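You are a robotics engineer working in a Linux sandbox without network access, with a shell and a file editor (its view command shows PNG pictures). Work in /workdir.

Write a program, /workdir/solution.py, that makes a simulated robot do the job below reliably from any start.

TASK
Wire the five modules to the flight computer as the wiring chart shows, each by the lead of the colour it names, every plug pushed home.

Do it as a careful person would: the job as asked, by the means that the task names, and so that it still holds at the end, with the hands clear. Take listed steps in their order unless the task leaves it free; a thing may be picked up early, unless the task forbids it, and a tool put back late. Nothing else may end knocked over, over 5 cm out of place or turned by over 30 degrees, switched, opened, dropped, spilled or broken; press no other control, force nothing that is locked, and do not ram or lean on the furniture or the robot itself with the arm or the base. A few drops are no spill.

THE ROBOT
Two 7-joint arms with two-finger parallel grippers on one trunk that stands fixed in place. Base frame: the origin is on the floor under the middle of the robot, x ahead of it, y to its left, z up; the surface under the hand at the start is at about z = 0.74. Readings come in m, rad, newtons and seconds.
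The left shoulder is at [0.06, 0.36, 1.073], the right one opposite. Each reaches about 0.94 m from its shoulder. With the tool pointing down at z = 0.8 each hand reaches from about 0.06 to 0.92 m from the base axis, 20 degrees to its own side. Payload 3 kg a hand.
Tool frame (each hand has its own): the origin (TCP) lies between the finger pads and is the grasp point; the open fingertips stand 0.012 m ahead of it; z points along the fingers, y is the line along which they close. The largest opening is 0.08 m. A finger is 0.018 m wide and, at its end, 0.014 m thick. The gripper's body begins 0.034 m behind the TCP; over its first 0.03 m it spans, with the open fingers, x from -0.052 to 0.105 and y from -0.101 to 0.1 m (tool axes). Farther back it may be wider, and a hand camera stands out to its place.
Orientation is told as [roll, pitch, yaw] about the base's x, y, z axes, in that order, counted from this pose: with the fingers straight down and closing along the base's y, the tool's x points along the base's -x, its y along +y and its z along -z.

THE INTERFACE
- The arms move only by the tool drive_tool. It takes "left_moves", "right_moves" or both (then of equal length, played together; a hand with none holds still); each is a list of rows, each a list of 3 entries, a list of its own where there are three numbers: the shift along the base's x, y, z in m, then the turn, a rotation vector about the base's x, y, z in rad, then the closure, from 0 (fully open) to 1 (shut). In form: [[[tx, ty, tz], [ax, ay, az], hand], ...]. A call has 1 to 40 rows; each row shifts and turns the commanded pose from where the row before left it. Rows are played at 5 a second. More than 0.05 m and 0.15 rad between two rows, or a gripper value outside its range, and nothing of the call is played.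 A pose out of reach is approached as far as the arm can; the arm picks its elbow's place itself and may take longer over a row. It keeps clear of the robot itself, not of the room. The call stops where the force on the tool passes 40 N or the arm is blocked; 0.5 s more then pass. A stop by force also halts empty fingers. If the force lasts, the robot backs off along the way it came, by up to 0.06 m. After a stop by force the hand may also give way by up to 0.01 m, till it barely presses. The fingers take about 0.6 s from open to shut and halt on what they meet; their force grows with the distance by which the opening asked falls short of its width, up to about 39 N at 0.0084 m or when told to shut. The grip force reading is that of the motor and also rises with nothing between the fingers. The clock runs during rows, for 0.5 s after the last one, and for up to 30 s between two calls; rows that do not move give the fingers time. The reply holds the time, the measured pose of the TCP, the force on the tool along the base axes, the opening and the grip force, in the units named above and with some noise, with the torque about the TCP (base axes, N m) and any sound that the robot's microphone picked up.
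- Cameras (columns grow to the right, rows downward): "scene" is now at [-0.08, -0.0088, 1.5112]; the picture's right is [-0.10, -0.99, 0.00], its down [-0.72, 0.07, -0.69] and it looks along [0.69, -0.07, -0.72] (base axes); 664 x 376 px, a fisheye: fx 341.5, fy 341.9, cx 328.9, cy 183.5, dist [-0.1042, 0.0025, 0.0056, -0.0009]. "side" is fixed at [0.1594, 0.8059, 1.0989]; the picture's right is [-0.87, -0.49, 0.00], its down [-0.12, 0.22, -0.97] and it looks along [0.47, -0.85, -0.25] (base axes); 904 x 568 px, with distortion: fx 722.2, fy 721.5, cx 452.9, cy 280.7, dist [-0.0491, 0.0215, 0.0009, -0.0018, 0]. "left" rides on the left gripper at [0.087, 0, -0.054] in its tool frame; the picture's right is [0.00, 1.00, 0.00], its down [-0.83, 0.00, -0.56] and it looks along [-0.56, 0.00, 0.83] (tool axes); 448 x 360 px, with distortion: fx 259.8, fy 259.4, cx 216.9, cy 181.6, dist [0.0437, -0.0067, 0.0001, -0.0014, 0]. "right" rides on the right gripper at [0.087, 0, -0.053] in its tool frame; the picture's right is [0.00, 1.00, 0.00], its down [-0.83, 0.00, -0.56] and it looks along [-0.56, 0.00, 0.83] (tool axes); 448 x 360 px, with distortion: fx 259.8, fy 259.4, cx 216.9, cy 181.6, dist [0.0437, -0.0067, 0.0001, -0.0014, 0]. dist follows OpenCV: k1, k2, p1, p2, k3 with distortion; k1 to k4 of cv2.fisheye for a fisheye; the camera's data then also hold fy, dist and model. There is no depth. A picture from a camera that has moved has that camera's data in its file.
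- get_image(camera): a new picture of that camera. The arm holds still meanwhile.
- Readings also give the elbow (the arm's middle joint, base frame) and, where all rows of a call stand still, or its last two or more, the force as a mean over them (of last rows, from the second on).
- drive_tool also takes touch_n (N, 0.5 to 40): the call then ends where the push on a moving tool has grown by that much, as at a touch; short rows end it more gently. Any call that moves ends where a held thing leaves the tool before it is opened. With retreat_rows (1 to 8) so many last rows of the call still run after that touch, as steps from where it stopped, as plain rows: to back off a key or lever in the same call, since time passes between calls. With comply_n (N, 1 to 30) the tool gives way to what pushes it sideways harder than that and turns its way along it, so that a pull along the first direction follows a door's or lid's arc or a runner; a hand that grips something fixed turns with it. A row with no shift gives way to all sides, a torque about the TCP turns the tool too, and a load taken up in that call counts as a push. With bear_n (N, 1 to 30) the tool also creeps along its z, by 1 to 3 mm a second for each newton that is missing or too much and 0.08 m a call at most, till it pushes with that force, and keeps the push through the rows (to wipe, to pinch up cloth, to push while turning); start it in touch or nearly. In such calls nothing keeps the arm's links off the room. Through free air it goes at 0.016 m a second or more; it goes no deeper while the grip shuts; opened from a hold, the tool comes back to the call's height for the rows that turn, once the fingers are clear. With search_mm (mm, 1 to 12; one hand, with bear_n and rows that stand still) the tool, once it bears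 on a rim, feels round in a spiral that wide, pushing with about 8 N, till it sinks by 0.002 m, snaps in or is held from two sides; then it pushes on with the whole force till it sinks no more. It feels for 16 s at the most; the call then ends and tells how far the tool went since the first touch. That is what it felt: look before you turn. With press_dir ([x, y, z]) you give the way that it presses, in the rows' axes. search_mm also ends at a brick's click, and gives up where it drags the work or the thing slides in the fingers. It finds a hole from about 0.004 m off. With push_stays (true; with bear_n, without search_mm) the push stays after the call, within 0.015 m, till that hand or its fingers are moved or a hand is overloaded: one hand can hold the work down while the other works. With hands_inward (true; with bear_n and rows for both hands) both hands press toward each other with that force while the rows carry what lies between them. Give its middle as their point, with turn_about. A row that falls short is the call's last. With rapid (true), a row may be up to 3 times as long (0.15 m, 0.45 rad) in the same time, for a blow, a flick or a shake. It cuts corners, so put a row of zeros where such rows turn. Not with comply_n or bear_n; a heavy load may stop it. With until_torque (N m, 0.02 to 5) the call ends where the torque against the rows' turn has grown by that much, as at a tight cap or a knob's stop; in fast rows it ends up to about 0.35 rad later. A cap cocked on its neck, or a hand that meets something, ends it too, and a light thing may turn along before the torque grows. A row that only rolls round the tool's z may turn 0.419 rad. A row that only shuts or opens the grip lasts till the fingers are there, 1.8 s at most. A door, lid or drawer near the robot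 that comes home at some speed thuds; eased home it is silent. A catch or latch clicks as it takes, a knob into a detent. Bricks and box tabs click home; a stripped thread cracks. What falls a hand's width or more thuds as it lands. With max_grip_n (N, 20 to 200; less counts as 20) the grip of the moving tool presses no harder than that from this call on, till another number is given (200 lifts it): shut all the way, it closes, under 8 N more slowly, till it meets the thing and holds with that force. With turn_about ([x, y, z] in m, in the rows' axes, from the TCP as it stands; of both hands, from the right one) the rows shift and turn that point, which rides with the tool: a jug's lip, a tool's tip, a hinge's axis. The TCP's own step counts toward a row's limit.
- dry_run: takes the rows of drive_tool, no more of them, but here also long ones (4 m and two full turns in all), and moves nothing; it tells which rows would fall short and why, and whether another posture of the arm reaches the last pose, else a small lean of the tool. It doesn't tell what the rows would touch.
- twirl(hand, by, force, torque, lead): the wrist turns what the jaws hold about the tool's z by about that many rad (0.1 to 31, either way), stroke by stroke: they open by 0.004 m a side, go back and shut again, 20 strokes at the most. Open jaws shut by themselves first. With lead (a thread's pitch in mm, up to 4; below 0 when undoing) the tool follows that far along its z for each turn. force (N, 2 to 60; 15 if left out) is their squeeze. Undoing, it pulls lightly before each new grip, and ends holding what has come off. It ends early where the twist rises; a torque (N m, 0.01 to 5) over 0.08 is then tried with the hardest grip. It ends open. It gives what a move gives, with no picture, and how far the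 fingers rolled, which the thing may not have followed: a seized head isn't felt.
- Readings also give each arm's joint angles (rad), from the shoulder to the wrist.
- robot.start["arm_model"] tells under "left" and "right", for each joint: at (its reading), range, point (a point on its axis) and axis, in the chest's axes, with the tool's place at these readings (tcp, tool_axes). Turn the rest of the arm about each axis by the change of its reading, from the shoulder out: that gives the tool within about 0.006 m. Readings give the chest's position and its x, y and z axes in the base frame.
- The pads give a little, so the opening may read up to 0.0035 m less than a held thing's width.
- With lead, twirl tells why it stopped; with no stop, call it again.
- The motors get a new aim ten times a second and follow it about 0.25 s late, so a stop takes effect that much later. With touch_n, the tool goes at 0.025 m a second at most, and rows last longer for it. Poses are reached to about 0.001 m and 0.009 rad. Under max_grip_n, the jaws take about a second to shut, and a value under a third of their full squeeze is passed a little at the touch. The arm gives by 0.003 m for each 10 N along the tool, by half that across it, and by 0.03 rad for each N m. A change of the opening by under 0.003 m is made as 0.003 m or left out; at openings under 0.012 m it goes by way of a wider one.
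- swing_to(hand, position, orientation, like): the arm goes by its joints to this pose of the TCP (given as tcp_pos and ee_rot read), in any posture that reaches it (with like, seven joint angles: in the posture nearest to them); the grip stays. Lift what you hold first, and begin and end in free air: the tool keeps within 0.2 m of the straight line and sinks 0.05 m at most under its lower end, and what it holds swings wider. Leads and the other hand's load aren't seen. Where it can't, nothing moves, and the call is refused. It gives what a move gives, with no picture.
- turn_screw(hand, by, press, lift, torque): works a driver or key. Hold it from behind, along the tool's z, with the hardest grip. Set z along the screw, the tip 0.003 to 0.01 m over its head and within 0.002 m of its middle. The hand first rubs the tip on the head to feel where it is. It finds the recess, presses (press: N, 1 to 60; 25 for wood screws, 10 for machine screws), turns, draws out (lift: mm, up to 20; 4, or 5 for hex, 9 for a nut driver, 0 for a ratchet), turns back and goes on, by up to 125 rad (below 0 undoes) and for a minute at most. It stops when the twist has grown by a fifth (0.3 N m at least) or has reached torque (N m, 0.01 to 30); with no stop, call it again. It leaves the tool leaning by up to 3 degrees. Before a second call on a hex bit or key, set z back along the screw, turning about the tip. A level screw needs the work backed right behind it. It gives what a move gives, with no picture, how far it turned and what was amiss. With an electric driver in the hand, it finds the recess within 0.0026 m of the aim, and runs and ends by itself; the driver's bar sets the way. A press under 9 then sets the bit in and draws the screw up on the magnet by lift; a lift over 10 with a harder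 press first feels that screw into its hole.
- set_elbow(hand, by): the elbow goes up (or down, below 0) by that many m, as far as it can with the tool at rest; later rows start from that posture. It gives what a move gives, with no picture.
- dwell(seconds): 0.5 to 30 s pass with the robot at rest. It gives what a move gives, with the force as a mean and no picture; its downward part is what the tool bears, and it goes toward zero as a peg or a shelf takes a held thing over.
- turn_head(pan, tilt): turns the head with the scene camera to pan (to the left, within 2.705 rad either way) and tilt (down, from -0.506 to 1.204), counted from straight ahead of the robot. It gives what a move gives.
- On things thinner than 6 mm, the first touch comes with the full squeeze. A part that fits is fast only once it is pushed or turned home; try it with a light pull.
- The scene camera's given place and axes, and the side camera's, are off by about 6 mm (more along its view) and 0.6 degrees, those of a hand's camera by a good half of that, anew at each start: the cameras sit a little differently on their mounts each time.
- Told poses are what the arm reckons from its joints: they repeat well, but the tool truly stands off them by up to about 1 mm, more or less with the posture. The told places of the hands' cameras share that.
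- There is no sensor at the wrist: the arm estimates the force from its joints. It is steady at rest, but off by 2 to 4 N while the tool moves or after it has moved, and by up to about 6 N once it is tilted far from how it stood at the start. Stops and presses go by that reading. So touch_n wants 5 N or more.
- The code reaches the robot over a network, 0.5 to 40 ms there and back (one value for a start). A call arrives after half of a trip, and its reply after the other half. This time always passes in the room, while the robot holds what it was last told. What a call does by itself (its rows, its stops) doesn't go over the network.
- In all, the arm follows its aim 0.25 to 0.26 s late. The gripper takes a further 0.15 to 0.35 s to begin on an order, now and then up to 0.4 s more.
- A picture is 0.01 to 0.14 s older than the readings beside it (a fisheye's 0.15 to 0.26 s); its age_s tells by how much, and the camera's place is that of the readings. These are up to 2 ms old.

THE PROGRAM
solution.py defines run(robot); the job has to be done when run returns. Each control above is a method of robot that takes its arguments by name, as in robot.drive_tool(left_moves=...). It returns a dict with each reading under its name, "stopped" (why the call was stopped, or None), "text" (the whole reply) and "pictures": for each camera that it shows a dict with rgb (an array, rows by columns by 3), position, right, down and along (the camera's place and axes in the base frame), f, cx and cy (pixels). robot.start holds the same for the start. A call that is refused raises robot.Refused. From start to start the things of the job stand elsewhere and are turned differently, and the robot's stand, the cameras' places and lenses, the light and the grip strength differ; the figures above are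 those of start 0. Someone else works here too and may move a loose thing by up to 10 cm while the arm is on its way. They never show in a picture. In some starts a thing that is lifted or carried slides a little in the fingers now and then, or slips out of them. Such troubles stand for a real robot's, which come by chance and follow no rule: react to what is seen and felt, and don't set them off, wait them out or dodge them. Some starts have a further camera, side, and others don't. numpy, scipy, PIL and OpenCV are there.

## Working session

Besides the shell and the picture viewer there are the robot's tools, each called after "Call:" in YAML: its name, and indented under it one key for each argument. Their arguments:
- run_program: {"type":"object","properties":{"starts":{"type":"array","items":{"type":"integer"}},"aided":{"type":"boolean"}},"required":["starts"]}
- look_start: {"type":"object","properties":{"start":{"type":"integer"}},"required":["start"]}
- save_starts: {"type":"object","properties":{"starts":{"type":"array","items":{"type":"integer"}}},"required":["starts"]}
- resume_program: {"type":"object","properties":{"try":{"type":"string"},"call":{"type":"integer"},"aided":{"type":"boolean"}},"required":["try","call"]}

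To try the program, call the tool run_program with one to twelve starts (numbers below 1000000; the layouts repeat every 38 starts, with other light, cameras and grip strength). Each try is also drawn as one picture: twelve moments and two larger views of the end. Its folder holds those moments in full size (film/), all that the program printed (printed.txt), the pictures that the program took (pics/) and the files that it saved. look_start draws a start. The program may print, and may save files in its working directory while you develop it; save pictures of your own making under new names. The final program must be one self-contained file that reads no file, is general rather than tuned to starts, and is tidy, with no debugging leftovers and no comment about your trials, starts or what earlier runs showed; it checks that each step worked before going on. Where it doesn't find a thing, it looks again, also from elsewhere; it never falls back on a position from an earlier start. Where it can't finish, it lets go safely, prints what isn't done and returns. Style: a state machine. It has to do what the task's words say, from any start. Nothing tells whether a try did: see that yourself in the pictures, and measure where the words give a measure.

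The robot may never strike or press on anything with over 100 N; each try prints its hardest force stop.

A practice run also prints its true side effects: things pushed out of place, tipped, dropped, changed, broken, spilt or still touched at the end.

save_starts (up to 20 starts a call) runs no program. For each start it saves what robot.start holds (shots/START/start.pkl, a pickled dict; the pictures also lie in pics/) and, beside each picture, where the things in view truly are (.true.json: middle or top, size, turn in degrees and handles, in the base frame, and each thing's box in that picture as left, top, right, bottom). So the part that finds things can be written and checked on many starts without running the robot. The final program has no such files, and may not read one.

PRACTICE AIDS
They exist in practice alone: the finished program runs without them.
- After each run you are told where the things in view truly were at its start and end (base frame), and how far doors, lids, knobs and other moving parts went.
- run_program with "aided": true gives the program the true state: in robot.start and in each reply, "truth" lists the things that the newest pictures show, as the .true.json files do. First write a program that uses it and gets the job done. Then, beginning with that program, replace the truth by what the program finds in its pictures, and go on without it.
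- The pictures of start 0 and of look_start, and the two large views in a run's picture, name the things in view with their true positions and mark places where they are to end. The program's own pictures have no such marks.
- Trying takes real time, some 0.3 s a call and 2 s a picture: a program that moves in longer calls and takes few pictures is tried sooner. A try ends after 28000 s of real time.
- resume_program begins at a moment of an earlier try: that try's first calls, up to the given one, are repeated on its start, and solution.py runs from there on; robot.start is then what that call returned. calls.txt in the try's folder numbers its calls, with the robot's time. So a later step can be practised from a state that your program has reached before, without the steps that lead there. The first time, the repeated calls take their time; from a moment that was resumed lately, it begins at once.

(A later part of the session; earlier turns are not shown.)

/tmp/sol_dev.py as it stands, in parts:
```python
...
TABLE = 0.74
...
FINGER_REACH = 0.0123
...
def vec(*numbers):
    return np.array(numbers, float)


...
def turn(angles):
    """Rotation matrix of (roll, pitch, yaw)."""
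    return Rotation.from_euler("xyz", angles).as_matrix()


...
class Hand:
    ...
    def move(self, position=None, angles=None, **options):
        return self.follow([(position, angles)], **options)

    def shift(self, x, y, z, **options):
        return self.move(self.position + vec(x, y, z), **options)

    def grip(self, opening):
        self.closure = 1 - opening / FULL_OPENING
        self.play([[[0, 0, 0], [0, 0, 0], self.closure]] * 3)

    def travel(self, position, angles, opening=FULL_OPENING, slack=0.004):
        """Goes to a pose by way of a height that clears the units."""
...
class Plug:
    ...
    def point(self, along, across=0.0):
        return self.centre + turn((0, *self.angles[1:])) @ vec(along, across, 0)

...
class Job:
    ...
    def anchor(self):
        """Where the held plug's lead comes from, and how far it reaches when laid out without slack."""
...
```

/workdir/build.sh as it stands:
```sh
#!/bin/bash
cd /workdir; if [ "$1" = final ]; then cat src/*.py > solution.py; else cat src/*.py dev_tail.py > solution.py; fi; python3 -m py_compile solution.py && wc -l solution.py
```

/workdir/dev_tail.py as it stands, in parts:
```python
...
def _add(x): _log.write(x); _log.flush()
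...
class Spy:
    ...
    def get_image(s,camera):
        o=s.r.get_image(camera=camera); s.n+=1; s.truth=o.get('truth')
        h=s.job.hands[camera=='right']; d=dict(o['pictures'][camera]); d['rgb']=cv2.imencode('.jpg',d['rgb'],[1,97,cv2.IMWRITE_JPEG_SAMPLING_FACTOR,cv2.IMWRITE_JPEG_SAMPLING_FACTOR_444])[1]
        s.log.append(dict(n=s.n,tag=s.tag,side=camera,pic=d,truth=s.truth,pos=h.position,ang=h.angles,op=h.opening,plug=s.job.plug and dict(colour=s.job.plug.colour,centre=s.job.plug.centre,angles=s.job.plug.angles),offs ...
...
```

```bash
cd /workdir && cat src/c_plugs.py; cat dev_tail.py; cat dev.py; cat e2.py; cat xs.py
```

```text
# ---------------------------------------------------------------- finding the plugs

@dataclass
class Unit:
    """The computer or a module: the middle of its face, its width and its depth."""
    face: np.ndarray
    width: float
    depth: float

    def corners(self, low, high, ahead=0.0, beside=0.0):
        x, y, half = self.face[0], self.face[1], self.width / 2 + beside
        return np.array(list(itertools.product((x - ahead, x + self.depth), (y - half, y + half),
                                               (low, high))))

    def height(self, points, margin):
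        """How high the unit, with whatever stands on it, may be at points."""
        steps = [(0, self.width / 2, UNIT_TOP), (0.025, self.width / 2, UNIT_TOP + 0.008)]
        if self.width < 0.1:
            steps += [(0.01, self.width / 2 + 0.013, TABLE + 0.015), (0.021, 0.025, UNIT_TOP + 0.013),
                      (0.028, 0.018, UNIT_TOP + 0.021), (0.052, 0.025, UNIT_TOP + 0.05)]
        behind, aside = points[:, 0] - self.face[0], abs(points[:, 1] - self.face[1])
        return np.max([top * ((behind > start - margin) & (behind < self.depth + margin)
                              & (aside < half + margin)) for start, half, top in steps], 0)


@dataclass
class Plug:
    """A plug as seen: the middle of its body; its x axis points along the nose."""
    colour: str
    centre: np.ndarray
    angles: np.ndarray
    score: float = 0.0

    @property
    def kind(self):
        return LEADS[self.colour]

    @property
    def heading(self):
        return self.angles[2]

    @property
    def on_side(self):
        return abs(self.angles[0]) > np.pi / 4

    @property
    def askew(self):
        """Whether it stands on an edge, neither flat nor on its side."""
        return abs(np.sin(2 * self.angles[0])) > 0.4

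    @property
    def section(self):
        """The body's width and height as it lies."""
        roll = self.angles[0] if self.askew else self.on_side * np.pi / 2
        return abs(turn((roll, 0, 0)))[1:, 1:] @ (self.kind.width, self.kind.height)

    def point(self, along, across=0.0):
        return self.centre + turn((0, *self.angles[1:])) @ vec(along, across, 0)

    def top(self):
        """Points all over the top of its strain relief, body and nose, with a margin."""
        (width, height), nose = self.section, self.kind.nose
        parts = ((-0.025, -0.015, 0.007, 0.007), (-0.015, 0.015, width, height),
                 (0.015, 0.015 + nose[0], nose[1], nose[2]))
        points = [(along, across, tall / 2) for first, last, wide, tall in parts
                  for along in np.arange(first, last, 0.001)
                  for across in np.arange(-wide / 2 - 0.002, wide / 2 + 0.0025, 0.001)]
        return self.centre + np.array(points) @ turn((0, *self.angles[1:])).T


class Sight:
    """A picture sorted into the leads' colours; the units and the fingers are left out."""

    def __init__(self, picture, units):
        self.picture = picture
        self.grey = picture.logs.mean(2)
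        chroma = picture.logs - self.grey[..., None]
        chroma -= np.median(chroma[::4, ::4], (0, 1))
        clear = picture.clear * self.outside(units, TABLE + 0.016)
        self.layers = {}
        for colour, kind in LEADS.items():
            if kind.chroma:
                layer = tint(chroma, kind)
                alike = [unit for unit in units if np.mean(picture.sample(
                    grid(unit.face - vec(0, 0.02, 0.012), (0, 0.004, 0), (0, 0, 0), 11, 1), layer)) > 0.2]
                self.layers[colour] = layer * clear * self.outside(alike, TABLE)
        plain = np.clip(2 - np.linalg.norm(cv2.blur(chroma, (3, 3)), axis=2) / 0.14, 0, 1)
        self.pale = self.grey - self.ground(plain * picture.clear * self.outside(units, TABLE))
        self.layers["white"] = np.clip(self.pale / 0.3, 0, 1) * plain * clear

    def outside(self, units, low):
        mask = np.ones_like(self.grey)
        for unit in units:
            for corners in (unit.corners(low, UNIT_TOP, 0.001, 0.002),
                            unit.corners(low, UNIT_TOP + 0.02, -0.012, 0.012)):
                if np.all((corners - self.picture.place) @ self.picture.axes[2] > 0.02):
                    hull = cv2.convexHull(np.int32(self.picture.project(corners)))
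                    cv2.fillConvexPoly(mask, hull, 0)
        return mask

    def ground(self, weight):
        """The bare table's brightness, which changes slowly over the picture."""
        def smooth(layer):
            small = cv2.resize(layer, None, fx=0.25, fy=0.25, interpolation=cv2.INTER_AREA)
            return cv2.resize(cv2.GaussianBlur(small, (0, 0), 5), layer.shape[::-1])

        trust = weight + 1e-4
        for _ in range(3):
            level = smooth(self.grey * trust) / smooth(trust)
            trust = weight * np.exp(-((self.grey - level) / 0.15) ** 2) + 1e-4
        return level

    def sample(self, points, colour):
        return self.picture.sample(points, self.layers[colour])


def plug_stencil(kind, heading, step):
    """Weights that give about 1 on a plug with that heading and less than 0.5 on a cable."""
    x, y = np.mgrid[-25:26, -25:26] * step
    along = x * np.cos(heading) + y * np.sin(heading)
    aside = abs(y * np.cos(heading) - x * np.sin(heading))
    ahead = 0.016 if kind.chroma else 0.025
    body = abs(along) < BODY_LENGTH / 2 - 0.001
    parts = ((0.8, body & (aside < kind.width / 2) & (aside > 0.002)),
             (0.2, (along < -0.015) & (along > -0.03) & (aside < 0.003)),
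             (-0.6, body & (aside > kind.width / 2 + 0.005) & (aside < kind.width / 2 + 0.009)),
             (-0.2, (along > ahead) & (along < ahead + 0.01) & (aside < 0.006)),
             (-0.2, (along < -0.018) & (along > -0.026) & (aside > 0.006) & (aside < 0.011)))
    return sum(weight * part / part.sum() for weight, part in parts).astype(np.float32)


class TableMap:
    """The leads on the table, from pictures taken high above it."""
    STEP = 0.0015

    def __init__(self, sights, units):
        face, ys = units[0].face[0], [unit.face[1] for unit in units]
        self.corner = vec(face - 0.33, min(ys) - 0.2, TABLE + 0.009)
        columns = round((max(ys) - min(ys) + 0.43) / self.STEP)
        self.points = grid(self.corner, (0, self.STEP, 0), (self.STEP, 0, 0), columns, 268)
        weights = [sight.picture.sample(self.points, sight.picture.clear)
                   / np.linalg.norm(self.points - sight.picture.place, axis=2) ** 12 for sight in sights]
        total = np.sum(weights, 0) + 1e-6
        self.layers = {colour: np.float32(sum(sight.sample(self.points, colour) * weight
                                              for sight, weight in zip(sights, weights)) / total)
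                       for colour in LEADS}
        brown = np.uint8(255 * np.minimum(self.layers["red"] + self.layers["yellow"], 1))
        self.floor = cv2.dilate(np.uint8(cv2.medianBlur(brown, 41) > 30), np.ones((9, 9))) > 0
        self.floor[:10] = True

    def plugs(self, colour, count=4):
        """The places that look most like a plug of a colour, the best first."""
        headings = np.arange(-np.pi, np.pi, np.pi / 12)
        scores = np.array([cv2.filter2D(self.layers[colour], -1,
                                        plug_stencil(LEADS[colour], heading, self.STEP))
                           for heading in headings])
        best, found = scores.max(0) * ~self.floor, []
        for _ in range(count):
            row, column = np.unravel_index(best.argmax(), best.shape)
            centre = self.points[row, column] - vec(0, 0, 0.002)
            angles = vec(0, 0, headings[scores[:, row, column].argmax()])
            found.append(Plug(colour, centre, angles, float(best[row, column])))
            best[np.linalg.norm(self.points - centre, axis=2) < 0.028] = 0
        return found

    def room(self, colour):
        """For each point of the table, the distance to its edge or to a lead of another colour."""
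        taken = (np.max([self.layers[other] for other in LEADS if other != colour], 0) > 0.45) | self.floor
        return cv2.distanceTransform(np.uint8(~taken), cv2.DIST_L2, 3) * self.STEP


BOX_CORNERS = np.array(list(itertools.product((-0.5, 0.5), repeat=3)))
BOX_EDGES = np.array([pair for pair in itertools.combinations(range(8), 2)
                      if np.sum(BOX_CORNERS[pair[0]] != BOX_CORNERS[pair[1]]) == 1])
EDGE_FACES = np.sign(BOX_CORNERS[BOX_EDGES].sum(1))


def box_edges(picture, slopes, centres, axes, size):
    """For many poses of a box: per edge, the picture's slope inward and if it is on the outline."""
    corners = picture.project(centres[:, None] + np.einsum("nij,kj->nki", axes, BOX_CORNERS * size))
    eye = np.einsum("nij,ni->nj", axes, picture.place - centres)
    outline = np.sum(eye[:, None] * EDGE_FACES > size / 2, 2) == 1
    first, last = corners[:, BOX_EDGES[:, 0]], corners[:, BOX_EDGES[:, 1]]
    normal = (last - first)[..., ::-1] * (1, -1)
    normal *= np.sign(np.sum(normal * (corners.mean(1, keepdims=True) - first), 2, keepdims=True))
    along = np.linspace(0.1, 0.9, 7)[:, None]
    pixels = np.float32(first[:, :, None] + along * (last - first)[:, :, None]).reshape(len(axes), -1, 2)
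    slope = cv2.remap(slopes, pixels, None, cv2.INTER_LINEAR).reshape(len(axes), 12, 7, 2)
    length = np.linalg.norm(normal, axis=2)
    inward = np.einsum("nekd,ned->nek", slope, normal / np.maximum(length, 1e-6)[..., None])
    return inward, outline, length


def slopes_of(layer, blur):
    """The picture's gradient, scaled so that a sharp step of 1 gives about 1."""
    smooth = cv2.GaussianBlur(np.float32(layer), (0, 0), blur)
    return np.dstack(np.gradient(smooth)[::-1]) * np.float32(2.5 * np.hypot(blur, 1))


def outline_scorer(sights, colour, on_side, blur):
    """A function that tells for many poses how well a plug's outline fits the pictures (0 to 1)."""
    kind = LEADS[colour]
    order = [0, 2, 1] if on_side else [0, 1, 2]
    body, nose = vec(BODY_LENGTH, kind.width, kind.height)[order] - 0.0005, np.array(kind.nose)[order]
    views = [(sight.picture, slopes_of(sight.grey, blur),
              slopes_of(sight.layers[colour] if kind.chroma else sight.pale / 0.35, blur))
             for sight in sights]
    on_top = EDGE_FACES[:, 2] > 0

    def score(centres, axes):
        total = 0.0
        for picture, grey_slopes, own_slopes in views:
            inward, outline, length = box_edges(picture, own_slopes, centres, axes, body)
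            weight = length * (outline if kind.chroma else np.maximum(0.5 * outline, on_top))
            total += np.sum(np.tanh(1.2 * inward).mean(2) * weight, 1) / weight.sum(1)
            nose_centres = centres + axes[:, :, 0] * (BODY_LENGTH + nose[0]) / 2
            inward, outline, length = box_edges(picture, grey_slopes, nose_centres, axes, nose)
            weight = length * outline * (EDGE_FACES[:, 0] >= 0)
            total += 0.25 * np.sum(abs(np.tanh(4 * inward).mean(2)) * weight, 1) / weight.sum(1)
        return total / len(views)

    return score


def search(scorers, start, spread):
    """Cross-entropy search, with one scorer after the other; gives (best, its score)."""
    random = np.random.default_rng(0)
    mean, covariance = np.array(start, float), np.diag(np.square(spread))
    for scorer in scorers:
        for _ in range(5):
            trials = random.multivariate_normal(mean, covariance, 300, method="cholesky")
            best = trials[np.argsort(scorer(trials))[-40:]]
            covariance = 0.7 * np.cov((best - mean).T, bias=True) + 0.3 * covariance \
                + 0.5 * np.outer(best.mean(0) - mean, best.mean(0) - mean)
            mean = best.mean(0)
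    return mean, float(scorers[-1](mean[None])[0])


def fit_plug(sights, guess, doubts=0):
    """A plug's pose from close views. The more doubts that it lies flat, the likelier its side."""
    kind, fits = guess.kind, []
    for on_side in (False, True)[:1 + (kind.width > kind.height)]:
        size = vec(BODY_LENGTH, kind.width, kind.height)[[0, 2, 1] if on_side else [0, 1, 2]]

        def resting(outline, size=size):
            def score(poses):
                axes = turn(poses[:, 3:])
                gap = poses[:, 2] - abs(axes[:, 2]) @ size / 2 - TABLE
                lift = poses[:, 2] - size[2] / 2 - TABLE
                return outline(poses[:, :3], axes) - 20 * np.maximum(-gap - 0.0007, 0) - 3 * abs(lift)
            return score

        scorers = [resting(outline_scorer(sights, guess.colour, on_side, blur)) for blur in (2.5, 1.4, 0.7)]
        start = np.r_[guess.centre[:2], TABLE + size[2] / 2 + 0.001, 0, 0, guess.heading]
        pose, score = search(scorers, start, (0.003, 0.003, 0.003, 0.12, 0.1, 0.15))
        pose[3] = wrap(2 * pose[3] + on_side * np.pi) / 2
        fits.append(Plug(guess.colour, pose[:3], vec(pose[3], pose[4], wrap(pose[5])), score))
    bonus = 0.05 * min(doubts - 1, 2) if kind.width - kind.height < 0.002 else 0.04 * min(doubts, 2) - 0.02
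    return max(fits, key=lambda plug: plug.score + bonus * plug.on_side)


def colour_at(sight, centre, axes):
    """The lead's colour that shows most on the top of a plug's body, or None."""
    points = grid(centre + axes @ vec(-0.012, -0.004, 0.006), 0.002 * axes[:, 1], 0.002 * axes[:, 0], 5, 8)
    shares = {colour: sight.sample(points, colour).mean() for colour in LEADS}
    colour = max(shares, key=lambda name: shares[name] * (1 if LEADS[name].chroma else 0.5))
    return colour if shares[colour] > 0.25 else None


def fit_seated_plug(sight, colour, socket):
    """The plug in a socket, and how far its body stands off the socket."""
    def placed(poses):
        axes = turn(poses[:, 3:] * (0, 0, 1))
        return socket + poses[:, :3] * (0, 1, 1) - axes[:, :, 0] * (BODY_LENGTH / 2 + poses[:, :1]), axes

    def seated(outline):
        return lambda poses: outline(*placed(poses)) - abs(poses[:, 1:]) @ (20, 20, 0.1)

    scorers = [seated(outline_scorer([sight], colour, False, blur)) for blur in (2.5, 1.4, 0.8)]
    pose, score = search(scorers, (0.002, 0, 0, 0), (0.003, 0.001, 0.0005, 0.2))
    return Plug(colour, placed(pose[None])[0][0], vec(0, 0, pose[3]), score), pose[0]


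def find_clutter(sights, plug):
    """Points along the middles of the cables that lie round a plug."""
    step, heights = 0.001, TABLE + np.arange(0.001, 0.04, 0.001)
    axes = turn((0, 0, plug.heading))
    plane = grid(plug.centre * (1, 1, 0) - axes @ vec(0.04, 0.04, 0),
                 step * axes[:, 1], step * axes[:, 0], 81, 81)
    space = plane + heights[:, None, None, None] * vec(0, 0, 1)
    pixels = [np.float32(sight.picture.project(space)).reshape(-1, 81, 2) for sight in sights]
    clutter = []
    for colour in LEADS:
        seen = np.array([cv2.remap(cv2.GaussianBlur(np.float32(sight.layers[colour]), (0, 0), 1.6),
                                   where, None, cv2.INTER_LINEAR) for sight, where in zip(sights, pixels)])
        agreed = np.prod(seen, 0).reshape(space.shape[:3]) ** (1 / len(sights))
        best = agreed.max(0)
        peak = np.maximum(agreed - 0.93 * best, 0) + 1e-9
        points = plane + (np.tensordot(heights, peak, 1) / peak.sum(0))[..., None] * vec(0, 0, 1)
        points = points[(best > 0.42) & (best > 0.88 * cv2.dilate(best, np.ones((5, 5))))]
        along, aside, _ = ((points - plug.centre) @ axes).T
        own = (abs(aside) < plug.section[0] / 2 + 0.004) & (colour == plug.colour)
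        nose = (along > 0.012) & (along < 0.03) & (abs(aside) < 0.009) & (colour == "white")
        clutter.append(points[~own & ~nose])
    return np.vstack(clutter)


import pickle, builtins, traceback, time
_t0=time.time()
_log=open('log.txt','w')
def print(*a): builtins.print(*a,file=_log,flush=True)
def _add(x): _log.write(x); _log.flush()
def _mm(v): return '('+' '.join(f'{x*1e3:.1f}' for x in v)+')'
def _dg(v): return '('+' '.join(f'{np.degrees(x):.0f}' for x in v)+')'
class Spy:
    def __init__(s,robot): s.r=robot; s.start=robot.start; s.Refused=robot.Refused; s.log=[]; s.tag=''; s.truth=None; s.n=0; s.t=0; s.job=None
    def __getattr__(s,n): return getattr(s.r,n)
    def swing_to(s,**k): s.n+=1; _add(' ~'); return s.r.swing_to(**k)
    def drive_tool(s,**k):
        o=s.r.drive_tool(**k); s.n+=1; s.t=o['time_s']; j=s.job
        h=' '.join(l[7:] for l in o['text'].splitlines() if l.startswith('heard'))
        side='left' if 'left_moves' in k else 'right'; st=(o['stopped'] or '').split('): ')[-1]
        st='T' if 'changed by as much' in st else 'sank' if 'sank' in st else st[:22]
        p=np.array(o[side+'_tcp_pos'])
        if 'bear_n' in k: st='S'+st
        if h or st:
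            if s.tag=='push_home': x=_mm(p-(j.socket.places[side]+vec(-BODY_LENGTH/2,0,0.001)-j.grip.offset))
            else: x=f'z{(p[2]-TABLE)*1e3:.1f}'
            _add(f" <{st}{' '+h if h else ''}{x}>")
        return o
    def get_image(s,camera):
        o=s.r.get_image(camera=camera); s.n+=1; s.truth=o.get('truth')
        h=s.job.hands[camera=='right']; d=dict(o['pictures'][camera]); d['rgb']=cv2.imencode('.jpg',d['rgb'],[1,97,cv2.IMWRITE_JPEG_SAMPLING_FACTOR,cv2.IMWRITE_JPEG_SAMPLING_FACTOR_444])[1]
        s.log.append(dict(n=s.n,tag=s.tag,side=camera,pic=d,truth=s.truth,pos=h.position,ang=h.angles,op=h.opening,plug=s.job.plug and dict(colour=s.job.plug.colour,centre=s.job.plug.centre,angles=s.job.plug.angles),offset=s.job.grip and s.job.grip.offset)); return o
def _true(robot,colour,c):
    T=[t for t in robot.truth or [] if t['name']==colour+' plug']
    return min(T,key=lambda t:np.linalg.norm(t['centre']-c)) if T else None
_fsp=fit_seated_plug
def fit_seated_plug(sight,colour,place):
    p,g=_fsp(sight,colour,place); _add(f' {colour[0]}'+('-' if p.score<.25 else '+' if p.score>.45 and g<.0012 else f'{g*1e3:.1f}/{p.score:.2f}')); return p,g
def _wrap(name):
    f=getattr(Job,name)
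    def g(j):
        r=j.robot; r.tag=name; n=r.n; nxt=None; r.count[name]=r.count.get(name,0)+1
        if name in 'rake drag tip_over put_down push_again roll_off'.split(): _add(' | '+name.upper())
        if name in('check_all',): _add(f'\nc{n} CHECK')
        try: nxt=f(j); return nxt
        except (Trouble,r.Refused) as e: _add(f' !!{str(e)[4:34]}'); raise
        finally:
            h=j.hand; p=j.plug
            if name=='survey' and j.units: _add('survey '+_mm(j.units[0].face))
            if name=='look_over' and nxt==j.inspect: _add(f"\nc{n} {p.colour} {j.socket.name[4].upper()}{' PARK'*j.parking} D{j.away(p)*1e3:.0f} y{(p.centre[1]-j.units[0].face[1])*1e3:.0f}"+(f" sc{p.score:.2f}" if p.score<.62 else ''))
            if name=='inspect':
                _add(f" {h.side[0]}{_dg(p.angles)}"+(f" sc{p.score:.2f}" if p.score<.62 else '')); t=_true(r,p.colour,p.centre)
                if t:
                    top=(t['foot_top_z'][1]-TABLE-p.kind.height)*1e3; e=p.centre-t['centre']
                    _add((f" top{top:.0f}" if top>1.5 else '')+(' err'+_mm(e) if np.linalg.norm(e)>.0032 else ''))
            if name=='decide' and nxt==j.pick_up:
                g=j.grip; _add(' | g'+'D'*(g.depth<.01)+(f" lean{np.degrees(g.angles[0]):.0f}" if g.angles[0] else '')+(' tilt' if g.tilt else '')+(' back' if abs(wrap(g.angles[2]-p.heading))>1 else '')+(f" al{g.along*1e3:.0f}" if g.along!=-.0015 else '')+(f" snag{g.snag:.0f}" if g.snag>.5 else ''))
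            if name=='decide' and nxt==j.drag and j.away(p)>.07: _add(f" snag{j.grip and round(j.grip.snag)}")
            if name=='pick_up' and abs(h.opening-p.kind.width+.0008)>.0005: _add(f" op{(h.opening-p.kind.width)*1e3:.1f}")
            if name=='bring_near' and nxt:
                t=_true(r,p.colour,h.position)
                if t:
                    e=turn(h.angles).T@(t['centre']-h.position)-j.grip.offset
                    if np.linalg.norm(e[1:])>.0013 or abs(t['tilt']-90)>3: _add(f" held{_mm(e)}t{t['tilt']-90}")
    g.__name__=name; setattr(Job,name,g)
for _n in 'survey look_over inspect decide rake drag tip_over pick_up bring_near push_home put_down set_down roll_off recover check_all push_again'.split(): _wrap(_n)
def print(*a):
    if a[0].startswith(('All','Not')): builtins.print(*a); _add('\n'+a[0])
    elif a[0].startswith('reading'): _add(a[0])
def run(robot):
    robot=Spy(robot); robot.count={}; j=robot.job=Job(robot)
    try: j.run()
    except Exception: builtins.print(traceback.format_exc()[-600:])
    finally:
        builtins.print('t',round(robot.t),{k:v for k,v in robot.count.items() if k in 'look_over rake drag roll_off tip_over push_home put_down recover check_all'.split()})
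        pickle.dump((dict(units=[(u.face,u.width,u.depth) for u in j.units],mount={h.side:h.mount for h in j.hands},sockets=[(s.colour,s.places) for s in j.sockets]),robot.log),open('data2.pkl','wb'))
import json,glob,cv2,numpy as np,sys,types,pickle,time
from mont import mont
def module(parts='abcde'):
    src=''.join(open(f).read() for f in sorted(glob.glob('/workdir/src/*.py')) if f.split('/')[-1][0] in parts)
    m=types.ModuleType('sol'); sys.modules['sol']=m; open('/tmp/sol_dev.py','w').write(src); exec(compile(src,'/tmp/sol_dev.py','exec'),m.__dict__); return m
S=module()
def load(f,q=None):
    f=f.replace('.png',''); d=json.load(open(f+'.json')); d['rgb']=cv2.imread(f+'.png')[...,::-1].copy()
    return S.Picture(d,np.zeros(6) if q is None else np.array(q))
def data(run):
    info,log=pickle.load(open(glob.glob(f'/workdir/runs/{run}/data.pkl')[0],'rb'))
    for x in log: x['p']=S.Picture(x['pic'],info[x['side']]['mount'] if x['side'] in info else np.zeros(6))
    return info,log
def bgr(x): return np.ascontiguousarray(x[...,::-1])
STARTS=(2,3,7,11,15,16,20,26)
def units(m): return [S.Unit(m.copy(),.226,.076)]+[S.Unit(m+S.vec(0,d,0),.058,.066) for d in(.3,.19,-.19,-.29,-.39)]
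def tplugs(truth,col):
    ld=[x for x in truth if x['name']==col+' lead']; out=[]
    for t in truth:
        if t['name']==col+' plug':
            c=np.array(t['centre']); h=np.radians(t['yaw']+90)
            if ld:
                e=min(np.array(ld[0]['corners']),key=lambda e:np.linalg.norm(e-c)); d=c-e; h2=np.arctan2(d[1],d[0])
                if abs(S.wrap(h-h2))>.2: h=h2
            out.append((c,h,t))
    return out
PAL=dict(white=(255,255,255),green=(0,255,0),yellow=(0,255,255),blue=(255,90,0),red=(0,0,255))
def paint(layers): return np.uint8(np.clip(sum(layers[c][...,None]*np.array(PAL[c]) for c in PAL),0,255))
def data2(run):
    info,log=pickle.load(open(f'/workdir/runs/{run}/data2.pkl','rb'))
    info['U']=[S.Unit(*u) for u in info['units']]
    for x in log:
        x['pic']['rgb']=cv2.imdecode(x['pic']['rgb'],1); x['p']=S.Picture(x['pic'],info['mount'][x['side']])
    return info,log
def after(log,n,tag,k=3): return [x for x in log if x['n']>n and x['tag']==tag][:k]
def crop(x,c,w=150,h=120,f=2):
    u,v=x['p'].project(np.array(c)); return cv2.resize(cv2.getRectSubPix(bgr(x['p'].rgb),(w,h),(float(u),float(v))),None,fx=f,fy=f,interpolation=cv2.INTER_CUBIC)
def topview(info,xs,step=.001):
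    face=info['U'][0].face
    pts=S.grid(S.vec(face[0]+.03,face[1]+.55,S.TABLE+.005),(0,-step,0),(-step,0,0),int(1.1/step),int(.34/step))
    W=[x['p'].sample(pts,x['p'].clear)/np.linalg.norm(pts-x['p'].place,axis=2)**30 for x in xs]
    k=np.argmax(W,0); I=np.array([x['p'].sample(pts,bgr(x['p'].rgb)) for x in xs])
    return np.take_along_axis(I,k[None,...,None],0)[0]
DEEP_GRIP=.012; HIGH_GRIP=.013
def experiment(j):
    global MOST_ERRANDS
    MOST_ERRANDS=len(V)+1; j.check_all=lambda:None
    ch=j.choose; j.choose=lambda es:(next(e for e in es if e[0].colour=='blue'),False)
    de=j.decide; j.decide=lambda: de if V and (j.plug.on_side or j.plug.askew) else None
    def snap(name):
        b=j.robot.r.get_image(camera='right')['pictures']['right']['rgb']; cv2.imwrite(f'x_{j.errands}{name}.png',b[...,::-1])
    def trial():
        h=j.hand; an=j.anchor()[0]; p=h.position.copy(); lean=V.pop(0)
        d=vec(-.15,-.35,0); d/=np.linalg.norm(d); yaw=np.arctan2(d[1],d[0])
        def at(s,z): q=an+d*s; q[2]=TABLE+z; return q
        h.move(at(.39,.09),(0,0,yaw),step=.01)
        A=vec(lean,0,yaw); z=.004-(hand_outline(0.04)@turn(A).T)[:,2].min(); _add(f' lean{lean} z{z:.3f}')
        h.follow([(at(.39,.09),A),(at(.39,z),None)],step=.01); snap('a')
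        h.grip(.04); snap('b')
        h.move(h.position+turn(A)@vec(0,0,.04)); snap('c')
        h.shift(0,0,.03)
        return j.look_over
    j.put_down=trial
import cv2,glob,numpy as np,sys
I=[cv2.resize(cv2.imread(f),None,fx=.75,fy=.75,interpolation=cv2.INTER_AREA) for f in sorted(glob.glob(sorted(glob.glob('runs/*'))[-1]+'/x_*.png'))]
N=3 if I[0].shape[1]<400 else 2
while len(I)%N: I.append(I[0]*0)
cv2.imwrite('/tmp/a.png',np.vstack([np.hstack(I[i:i+N]) for i in range(0,len(I),N)]))
```

```bash
cd /workdir && head -c 2500 runs/026_start12/log.txt; echo; echo ....; head -c 3500 runs/026_start17/log.txt; cat e1.py
```

```text
 ~ ~survey (684.5 -14.6 773.6) ~
c80 blue M D39 y-400 r(-2 -1 -90) | RAKE
c98 white M D30 y274 l(-2 1 79) | RAKE | DRAG <Tz27.6> ~
c115 white M D45 y277 l(-1 0 82) | RAKE
c132 white M D70 y278 l(-2 -2 91) | g lean-10 | PUT_DOWN <Tz21.2> <Tz21.2> ~
c153 white M D141 y256 l(-0 -2 104) | gD <T(-7.6 0.2 -0.5)> <Ssank(-2.5 -1.1 -0.5)> < snap(2.1 -1.0 -0.9)>
c179 blue C D45 y82 l(-2 -2 91) | g lean-10 | PUT_DOWN <Tz21.6>
c200 blue C D127 y46 l(-7 -0 92) | g <T(-5.0 -0.5 -0.4)> < snap(-0.3 -0.8 -0.5)>
c224 yellow C D180 y187 l(-2 -3 97) | g <T(-4.9 -0.6 -0.4)> < snap(0.1 -0.6 -0.3)>
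c248 red C D186 y62 r(-2 -2 83) | g <T(-5.3 -0.4 -0.4)> < snap(-0.6 0.0 -0.2)>
c274 white C D123 y-115 r(2 0 -81) | g al20 | PUT_DOWN
c295 white C D149 y-59 r(39 2 -110) top11 | gD al10 op2.2 | PUT_DOWN ~
c315 white C D127 y-85 r(6 1 -99) top4 | g op0.7 held(-0.4 -0.5 2.4)t0 <T(-8.4 0.3 -0.7)> <Ssank(-2.9 0.1 -0.7)> < snap(2.0 0.4 -0.9)>
c341 green C D233 y-167 r(-0 -2 -90) | g tilt al20 snag1 | PUT_DOWN
c361 green C D127 y-128 r(-1 -2 -80) | gD <T(-5.8 0.1 -0.0)> < snap(0.1 0.2 -0.2)>
c385 yellow M D129 y-287 r(1 -1 -77) | gD held(-0.3 -0.4 1.4)t0 <T(-6.6 0.1 0.0)> <S(-3.8 0.1 -4.5)> <T snap(0.9 -0.0 -3.7)>
c410 blue M D8 y-238 r(-0 -0 83) sc0.50 | RAKE | DRAG <Tz31.0>
c426 blue M D16 y-244 r(86 -2 -100) top2 | RAKE | DRAG <Tz30.9>
c442 blue M D26 y-248 r(88 -2 -93) | RAKE
c458 blue M D69 y-278 r(87 1 -97) | TIP_OVER
c474 blue M D75 y-284 r(-2 1 -100) | g lean10 op-1.5 | PUT_DOWN <Tz19.9> ~
c496 blue M D141 y-364 r(-88 2 -117) | TIP_OVER ~
c513 blue M D144 y-361 r(-86 1 -121) | gD op-1.8 | PUT_DOWN <Tz17.0> ~
c535 green M D204 y322 ~ l(-1 -2 79) | gD <T(-5.3 -0.5 -0.7)> < snap(-0.0 -0.4 -0.3)> ~
c563 red M D218 y-154 r(1 2 -100) | gD <T(-6.0 0.4 -1.0)> < snap(-0.5 0.2 -0.7)>
c590 blue M D139 y-359 r(-87 1 -120) | TIP_OVER
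c606 blue M D144 y-358 r(-88 1 -125) | TIP_OVER ~
c622 blue M D141 y-358 r(-87 1 -125) | gD op-1.8 | PUT_DOWN ~
c643 blue M D127 y-365 r(-88 1 -119) | TIP_OVER ~
c660 blue M D125 y-365 r(-87 1 -119) | TIP_OVER ~
c677 blue M D129 y-362 r(-88 1 -123) | gD op-1.8 | PUT_DOWN <Tz16.6> ~
c699 blue M D165 y-362 r(-88 1 -125) | TIP_OVER
c716 blue M D168 y-356 r(-87 0 -128) | TIP_OVER ~
c732 blue M D166 y-358 r(-88 0 -127) | gD op-1.5 | PUT_DOWN ~
c753 blue M D139 y-362 r(-87 1 -120) | TIP_OVER ~
c770 blue M D137 y-362 r(-86 1 -120) | TIP_OVER ~
c787 blue M D139 y-361 r(-86 0 -122) | gD op-1.5 | PUT_DOWN <Tz16.7> ~
c809 blue M D141 y-364 r(-88 1 -116) | TIP_OVER ~
c826 blue 
....
 ~ ~survey (735.2 84.0 773.8) ~
c80 blue C D43 y53 ~ l(-3 -4 92) | g lean-10 al10 | PUT_DOWN <the held thing left thz74.8> !!plug was held back or slipped 
c101 blue C D37 y56 l(-0 0 93) | g lean-10 snag1 | PUT_DOWN <Tz21.7> <Tz21.7>
c121 blue C D168 y4 l(-4 -0 94) | gD <T(-6.6 -0.3 -0.7)> < snap(-1.2 -0.2 -0.5)>
c145 yellow C D45 y259 l(-1 -5 97) | g lean-10 al-12 <Tz20.5> | PUT_DOWN <Tz20.5> <Tz20.4>
c167 yellow C D141 y259 l(-9 -1 106) | gD <T(-7.3 -0.1 -0.4)> <Ssank snap(-2.0 0.7 0.4)> <T(-0.7 0.2 -0.6)>
c193 white C D60 y-124 l(1 1 -89) | g lean10 | PUT_DOWN <Tz20.7> <Tz19.7>
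c214 blue M PARK D48 y-374 r(-2 -1 -70) | g lean10 al-20 | PUT_DOWN <Tz21.4>
c236 red C D152 y185 l(-0 2 91) | gD <T(-6.3 -0.0 -0.8)> < snap(-0.5 -0.3 -0.6)>
c262 white C D168 y-100 l(-6 5 -118) top5 snag25 | DRAG <Tz25.6> <the force on the tool z25.5>
c278 white C D165 y-109 l(4 3 -118) top2 | g lean10 al10 snag1 | PUT_DOWN <Tz21.7>
c299 white C D172 y-88 l(3 3 -112) top6 | g lean10 snag1 | PUT_DOWN
c319 white C D124 y-115 l(9 1 -88) top5 | gD held(-0.1 -0.5 3.1)t8 <T(-8.8 -0.7 0.4)> <S(-8.1 9.1 0.1)> <S(-8.0 5.2 -8.1)> !!white plug did not go home | PUT_DOWN <Tz15.8>
c350 white C D130 y-112 l(-43 2 -105) top13 | g op-8.7 | PUT_DOWN <Tz24.9> ~
c371 white C D124 y-130 l(-83 -1 -93) top10 | TIP_OVER
c388 white C D126 y-131 l(-76 -0 -94) top11 | TIP_OVER
c404 green C D216 y-112 l(7 0 -87) | gD <T(-9.5 -0.4 -0.8)> <Ssank(-4.1 -0.4 -0.2)> <T snap(0.3 -0.4 -1.2)>
c430 yellow M D165 y-221 r(3 1 -103) top3 | g lean5 | PUT_DOWN
c451 yellow M D186 y-265 r(1 -2 -92) | gD <T(-5.6 0.9 -0.2)> < snap(0.1 1.1 -0.7)>
c475 green M D236 y329 l(-1 -4 93) | gD held(-0.3 -0.2 -0.8)t-4 <T(-8.6 -0.0 0.7)> <Ssank(-4.3 -0.5 1.0)> < snap(0.4 -0.1 -0.0)> ~
c502 red M PARK D124 y-286 r(1 -0 -75) | g | PUT_DOWN
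c525 blue M D128 y-395 r(-3 -2 -70) snag24 | DRAG <Tz29.2> ~
c541 blue M D126 y-398 r(0 -2 -78) | g lean-5 | PUT_DOWN
c563 blue M D162 y-358 r(1 0 -88) | g al2 snag2 <T(-5.3 0.5 -0.7)> < snap(-0.0 0.7 -0.3)>
c587 white M D101 y239 l(-0 -0 89) | g lean-5 | PUT_DOWN <Tz19.5>
c609 white M D135 y271 l(0 -2 95) | gD held(0.1 0.1 0.1)t4 <T(-9.2 -0.1 -0.1)> <Ssank(-4.2 -0.6 -1.6)> <T snap(0.1 -0.2 -1.5)>
c634 red M D140 y-371 r(22 -0 -113) top4 | gD <T(-10.6 0.5 0.2)> <Ssank(-5.2 0.7 0.7)> < snap(-0.3 0.8 0.3)>
c660 white C D63 y-103 l(1 14 -67) top8 | g lean10 tilt !!left hand falls short of its g op10.0 ~
c676 white C D63 y-104 l(3 18 -66) top8 | g lean10 tilt al10 | PUT_DOWN <Tz76.1> !!plug was held back or slipped  <Tz33.5> <Tz29.9> ~
c698 white C D140 y-95 l(88 -10 -124) top15 | g op-8.7 | PUT_DOWN
c720 white C D183 y-59 l(-90 0 -116) top8 | TIP_OVER
c736 white C D172 y-73 l(88 -0 -102) top8 | TIP_OVER ~
c752 white C D174 y-74 l(87 0 -103) top9 | gD op-8.5 | PUT_DOWN < thudz126.0>
c773 white C D165 y-97 l(90 1 -74) top8 | gD al10 op-8.5 | PUT_DOWN ~
c793 white C D183 y-46 l(-90 -0 -127) top8 | TIP_OVER
c810 white C D171 y-73 l(90 0 -105) top8 | gD op-8.5 | PUT_DOWN ~
c830 white C D188 y-79 l(-88 0 -110) top8 | TIP_OVER <the force on the tool z34.5>
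c847 white C D178 y-86 l(90 -0 -105) top8 | TIP_OVER
c863 white C D180 y-85 l(-90 1 -111) top8 | gD op-8.5 | PUT_DOWN ~
c883 white C D188 y-53 l(-90 -0 -117) top8 | TIP_OVER < popz74.4>
c900 CHECK r30.9/0.33 b+ y+ r3.3/0.68 | PUSH_AGAIN <Tz45.0>
c918 CHECK r- b+ y+ r+ g+ b+ w- y+ g+ w+
c940 red M D36 y-385 r(-2 1 -37) top5 | g lean10 | PUT_DOWN <Tz18.7>
c961 red M D138 y-431 r(-0 1 -81) | gD <T(-5.9 1.0 -0.7)> < snap(0.4 1.1 -0.3)>
c985 whdef experiment(j):
    global ROLLS,MOST_ERRANDS
    ROLLS=VARIANTS[-1:]+VARIANTS[:-1]; MOST_ERRANDS=len(VARIANTS)+1
    ch=j.choose; j.choose=lambda es:(next(e for e in es if e[0].colour==COL),False)
    j.check_all=lambda:None
    de=j.decide
    j.decide=lambda: de if j.plug.on_side or j.plug.askew else None
```

```bash
cd /workdir && cat > e3.py <<'E'
def experiment(j):
    global MOST_ERRANDS
    MOST_ERRANDS=5; j.check_all=lambda:None
    j.choose=lambda es:(next(e for e in es if e[0].colour==COL),False)
    de=j.decide; st=[0]
    def snap(name):
        h=j.hand; o=j.robot.r.get_image(camera=h.side); b=o['pictures'][h.side]['rgb']; cv2.imwrite(f'x_{j.errands}{name}.png',b[...,::-1])
        t=min([t for t in o['truth'] if t['name']==COL+' plug'],key=lambda t:np.linalg.norm(t['centre']-h.position))
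        _add(f" [{name} z{(t['centre'][2]-TABLE)*1e3:.1f} top{(t['foot_top_z'][1]-TABLE)*1e3:.1f} yaw{t['yaw']} r{np.linalg.norm((t['centre']-j.anchor()[0])[:2]):.3f}]")
    def lay():
        h=j.hand; an=j.anchor()[0]
        d=vec(*DIR,0); d/=np.linalg.norm(d); yaw=np.arctan2(d[1],d[0])
        def at(s,z): q=an+d*s; q[2]=TABLE+z; return q
        h.move(at(.37,.05),(0,0,yaw),step=.01)
        h.move(at(.37,.022),step=.01)
        h.move(at(.45,.022),step=.005,touch_n=5); snap('a')
        h.move(h.position-.01*d)
        return j.set_down
    def fork():
        h=j.hand; p=j.plug; an=j.anchor()[0]
        q=p.point(-.025); q[2]=TABLE+FINGER_REACH+.001
        h.travel(q+vec(0,0,.03),p.angles*(0,0,1),.022); h.move(q,step=.005,touch_n=8); h.grip(.010); _add(f' op{h.opening}'); snap('a')
        d=(q-an)*(1,1,0); d/=np.linalg.norm(d); yaw=np.arctan2(d[1],d[0])
        h.move(q+d*.06,(0,0,yaw),step=.003,touch_n=5); snap('b')
        h.move(h.position-.003*d); h.grip(.025); h.shift(0,0,.04); snap('c')
        return j.look_over
    j.put_down=lay
    def dec():
        st[0]+=1
        return de if st[0]==1 else fork if st[0]<4 else None
    j.decide=dec
E
python3 exp.py 026_start12 496 "COL='blue';DIR=(-.15,-.35)
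$(cat e3.py)"; ls runs | tail -3; grep -o '"\?try[^ ]*' runs/030*/printed.txt | head -1
```

```text
028_start12
029_start12
030_start12
```

Call:
resume_program:
  try: "026_start12"
  call: 496
  aided: true

```text
start 12: the program ran to its end; ended at 1046 s after 72 calls; force stops 0; side effects: dw blue lead b is still touched; picture: runs/031_start12/film.png
truly, at the start (base frame, m): white lead middle [0.607, 0.022, 0.743]; white plug middle [0.654, 0.259, 0.746], turned -11.0 degrees; white plug middle [0.561, -0.214, 0.746], turned 169.0 degrees; green lead middle [0.467, 0.058, 0.743]; green plug middle [0.482, 0.297, 0.746], turned -4.0 degrees; green plug middle [0.451, -0.183, 0.746], turned 176.0 degrees; yellow lead middle [0.531, -0.068, 0.743]; yellow plug middle [0.504, 0.171, 0.746], turned 7.0 degrees; yellow plug middle [0.558, -0.306, 0.746], turned -173.0 degrees; blue lead middle [0.644, -0.174, 0.743]; blue plug middle [0.64, 0.069, 0.747], turned 1.0 degrees; blue plug middle [0.647, -0.416, 0.747], turned -179.0 degrees; red lead middle [0.469, -0.193, 0.743]; red plug middle [0.498, 0.046, 0.746], turned -7.0 degrees; red plug middle [0.439, -0.432, 0.746], turned 173.0 degrees; wiring chart middle [0.851, -0.018, 0.885], turned -89.0 degrees
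truly, at the end (base frame, m): white lead middle [0.605, 0.097, 0.761]; white plug middle [0.67, 0.285, 0.774], turned -89.0 degrees; white plug middle [0.669, 0.027, 0.774], turned -82.0 degrees; green lead middle [0.52, 0.078, 0.752]; green plug middle [0.481, 0.304, 0.746], turned -4.0 degrees; green plug middle [0.67, -0.059, 0.775], turned -90.0 degrees; yellow lead middle [0.563, -0.067, 0.759]; yellow plug middle [0.67, 0.073, 0.774], turned -90.0 degrees; yellow plug middle [0.67, -0.205, 0.774], turned -90.0 degrees; blue lead middle [0.486, -0.249, 0.771]; blue plug middle [0.587, -0.025, 0.77], turned -12.0 degrees; blue plug middle [0.394, -0.476, 0.79], turned 169.0 degrees; red lead middle [0.56, -0.031, 0.755]; red plug middle [0.671, -0.102, 0.774], turned -91.0 degrees; red plug middle [0.469, -0.167, 0.746], turned 170.0 degrees
Not done: the red lead is not plugged into its module; the blue lead is not plugged into its module; the green lead is not plugged into its module
t 1046 {'look_over': 4}

c0 blue M D141 y-364 r(-88 1 -117) | gD op-1.8 [a z13.0 top21.0 yaw144.0 r0.453] <Tz16.9> ~
c25 blue M D227 y-388 r(-88 0 -131) op0.0104 [a z8.0 top16.0 yaw115.0 r0.423] <Tz13.6> [b z8.0 top17.0 yaw-162.0 r0.463] [c z49.0 top57.0 yaw117.0 r0.459] < pop, thudz264.4> ~
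c45 blue M D272 y-409 r(21 -2 -140) top6 op0.0101 [a z11.0 top21.0 yaw129.0 r0.460] [b z10.0 top20.0 yaw155.0 r0.520] [c z50.0 top60.0 yaw169.0 r0.516]
Not done: the red lead is not plugged into its module; the blue lead is not plugged into its module; the green lead is not plugged into its module
```

```bash
cd /workdir && python3 xs.py
```

```text
(no output)
```

View /tmp/a.png

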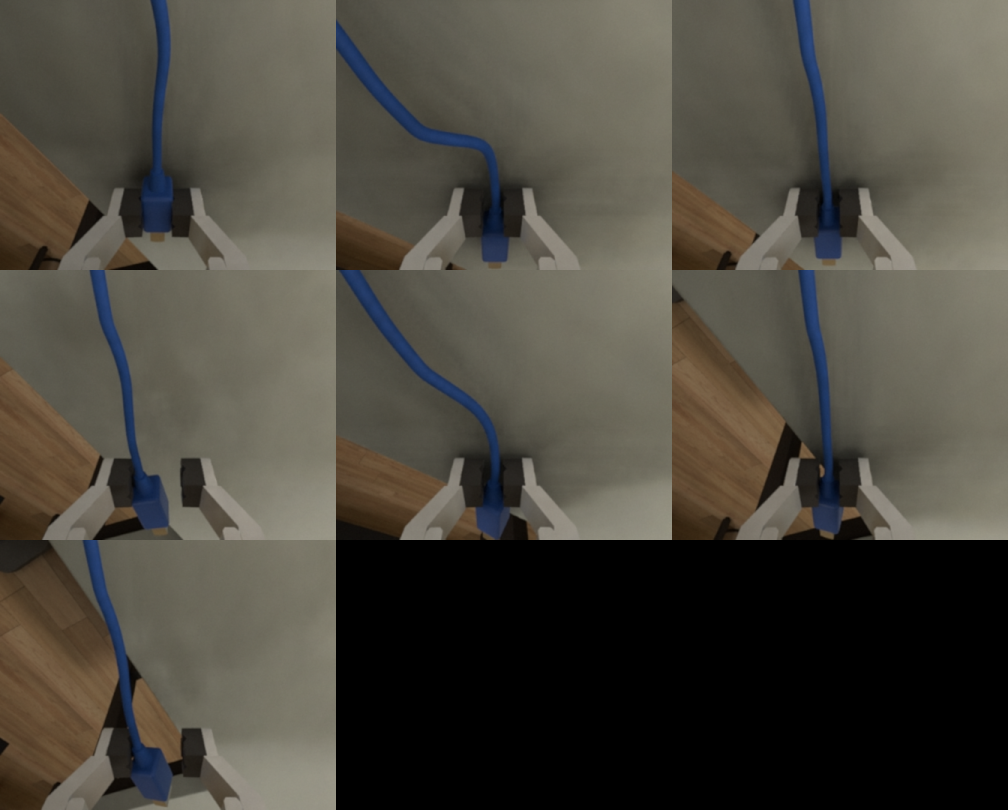

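```bash
cd /workdir
cat > e4.py <<'E'
def experiment(j):
    global MOST_ERRANDS
    MOST_ERRANDS=2; j.check_all=lambda:None
    j.choose=lambda es:(next(e for e in es if e[0].colour==COL),False)
    de=j.decide; st=[0]; k=[0]
    def snap(name):
        k[0]+=1
        h=j.hand; o=j.robot.r.get_image(camera=h.side); b=o['pictures'][h.side]['rgb'].copy(); cv2.putText(b,name,(5,25),0,.8,(255,255,255),2); cv2.imwrite(f'x_{k[0]:02d}.png',b[...,::-1])
        t=min([t for t in o['truth'] if t['name']==COL+' plug'],key=lambda t:np.linalg.norm(t['centre']-h.position))
        _add(f" [{name} z{(t['centre'][2]-TABLE)*1e3:.1f} top{(t['foot_top_z'][1]-TABLE)*1e3:.1f} yaw{t['yaw']} r{np.linalg.norm((t['centre']-j.anchor()[0])[:2]):.3f}]")
    def lay():
        h=j.hand; an=j.anchor()[0]
        d=vec(*DIR,0); d/=np.linalg.norm(d); yaw=np.arctan2(d[1],d[0])
        def at(s,z): q=an+d*s; q[2]=TABLE+z; return q
        h.move(at(.37,.112),(0,0,yaw),step=.01); snap('0')
        for a in (-45,-90,-135,-90,0,45,90,0,-90):
            h.move(at(.37,.112),(np.radians(a),0,yaw),step=.01); snap(str(a)+'/'+str(round(np.degrees(h.angles[0]))))
        h.grip(.08); snap('open')
        h.move(h.position+turn(h.angles)@vec(0,0,.04),step=.005); snap('back')
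        h.move(h.position+vec(0,0,.03),(0,0,yaw))
        return j.look_over
    j.put_down=lay
    def dec():
        st[0]+=1
        return de if st[0]==1 else None
    j.decide=dec
E
python3 exp.py 026_start12 496 "COL='blue';DIR=(-.12,-.35)
$(cat e4.py)"
```

```text
(no output)
```

Call:
resume_program:
  try: "026_start12"
  call: 496
  aided: true

```text
start 12: the program ran to its end; ended at 1037 s after 79 calls; force stops 0; side effects: none; picture: runs/032_start12/film.png
truly, at the start (base frame, m): white lead middle [0.607, 0.022, 0.743]; white plug middle [0.654, 0.259, 0.746], turned -11.0 degrees; white plug middle [0.561, -0.214, 0.746], turned 169.0 degrees; green lead middle [0.467, 0.058, 0.743]; green plug middle [0.482, 0.297, 0.746], turned -4.0 degrees; green plug middle [0.451, -0.183, 0.746], turned 176.0 degrees; yellow lead middle [0.531, -0.068, 0.743]; yellow plug middle [0.504, 0.171, 0.746], turned 7.0 degrees; yellow plug middle [0.558, -0.306, 0.746], turned -173.0 degrees; blue lead middle [0.644, -0.174, 0.743]; blue plug middle [0.64, 0.069, 0.747], turned 1.0 degrees; blue plug middle [0.647, -0.416, 0.747], turned -179.0 degrees; red lead middle [0.469, -0.193, 0.743]; red plug middle [0.498, 0.046, 0.746], turned -7.0 degrees; red plug middle [0.439, -0.432, 0.746], turned 173.0 degrees; wiring chart middle [0.851, -0.018, 0.885], turned -89.0 degrees
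truly, at the end (base frame, m): white lead middle [0.626, 0.108, 0.756]; white plug middle [0.67, 0.285, 0.774], turned -90.0 degrees; white plug middle [0.67, 0.029, 0.775], turned -90.0 degrees; green lead middle [0.516, 0.082, 0.751]; green plug middle [0.481, 0.306, 0.746], turned -10.0 degrees; green plug middle [0.67, -0.059, 0.774], turned -90.0 degrees; yellow lead middle [0.563, -0.067, 0.757]; yellow plug middle [0.67, 0.073, 0.774], turned -90.0 degrees; yellow plug middle [0.67, -0.205, 0.775], turned -90.0 degrees; blue lead middle [0.479, -0.127, 0.737]; blue plug middle [0.672, -0.015, 0.774], turned -90.0 degrees; blue plug middle [0.379, -0.204, 0.619], turned 179.0 degrees; red lead middle [0.569, -0.032, 0.758]; red plug middle [0.671, -0.102, 0.774], turned -92.0 degrees; red plug middle [0.469, -0.167, 0.746], turned 170.0 degrees
Not done: the red lead is not plugged into its module; the blue lead is not plugged into its module; the green lead is not plugged into its module
t 1037 {'look_over': 3, 'recover': 1}

c0 blue M D141 y-364 r(-88 1 -117) | gD op-1.8 [0 z103.0 top111.0 yaw40.0 r0.373] [-45/-45 z106.0 top117.0 yaw-19.0 r0.374] [-90/-90 z112.0 top119.0 yaw-19.0 r0.374] <the arm was blocked; tz115.9> [-135/-93 z116.0 top124.0 yaw-19.0 r0.374] [-90/-90 z112.0 top120.0 yaw-19.0 r0.374] [0/0 z104.0 top112.0 yaw-103.0 r0.374] [45/45 z105.0 top116.0 yaw161.0 r0.375] [90/64 z109.0 top120.0 yaw161.0 r0.373] [0/0 z103.0 top111.0 yaw176.0 r0.374] [-90/-90 z112.0 top119.0 yaw-19.0 r0.373] < thudz112.0> [open z-119.0 top-91.0 yaw180.0 r0.275] [back z-121.0 top-94.0 yaw179.0 r0.310] ~
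c30 blue M D288 y-175 sc0.34 !!blue plug is not where it seem r(7 4 -136) sc0.20 err(12.7 15.9 129.6) [0 z-121.0 top-94.0 yaw179.0 r0.310] [-45/-45 z-121.0 top-94.0 yaw179.0 r0.310] [-90/-90 z-121.0 top-94.0 yaw179.0 r0.310] <the arm was blocked; tz114.5> [-135/-93 z-121.0 top-94.0 yaw179.0 r0.310] [-90/-90 z-121.0 top-94.0 yaw179.0 r0.310] [0/0 z-121.0 top-94.0 yaw179.0 r0.310] [45/45 z-121.0 top-94.0 yaw179.0 r0.310] [90/64 z-121.0 top-94.0 yaw179.0 r0.310] [0/0 z-121.0 top-94.0 yaw179.0 r0.310] [-90/-90 z-121.0 top-94.0 yaw179.0 r0.310] [open z-121.0 top-94.0 yaw179.0 r0.310] [back z-121.0 top-94.0 yaw179.0 r0.310]
Not done: the red lead is not plugged into its module; the blue lead is not plugged into its module; the green lead is not plugged into its module
```

```bash
cd /workdir && cat > xs.py <<'E'
import cv2,glob,numpy as np,sys
f=float(sys.argv[1]) if len(sys.argv)>1 else .6; N=int(sys.argv[2]) if len(sys.argv)>2 else 4
I=[cv2.resize(cv2.imread(p),(int(448*f),int(360*f)),interpolation=cv2.INTER_AREA) for p in sorted(glob.glob(sorted(glob.glob('runs/*'))[-1]+'/x_*.png'))]
while len(I)%N: I.append(I[0]*0)
cv2.imwrite('/tmp/a.png',np.vstack([np.hstack(I[i:i+N]) for i in range(0,len(I),N)]))
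E
python3 xs.py
```

```text
(no output)
```

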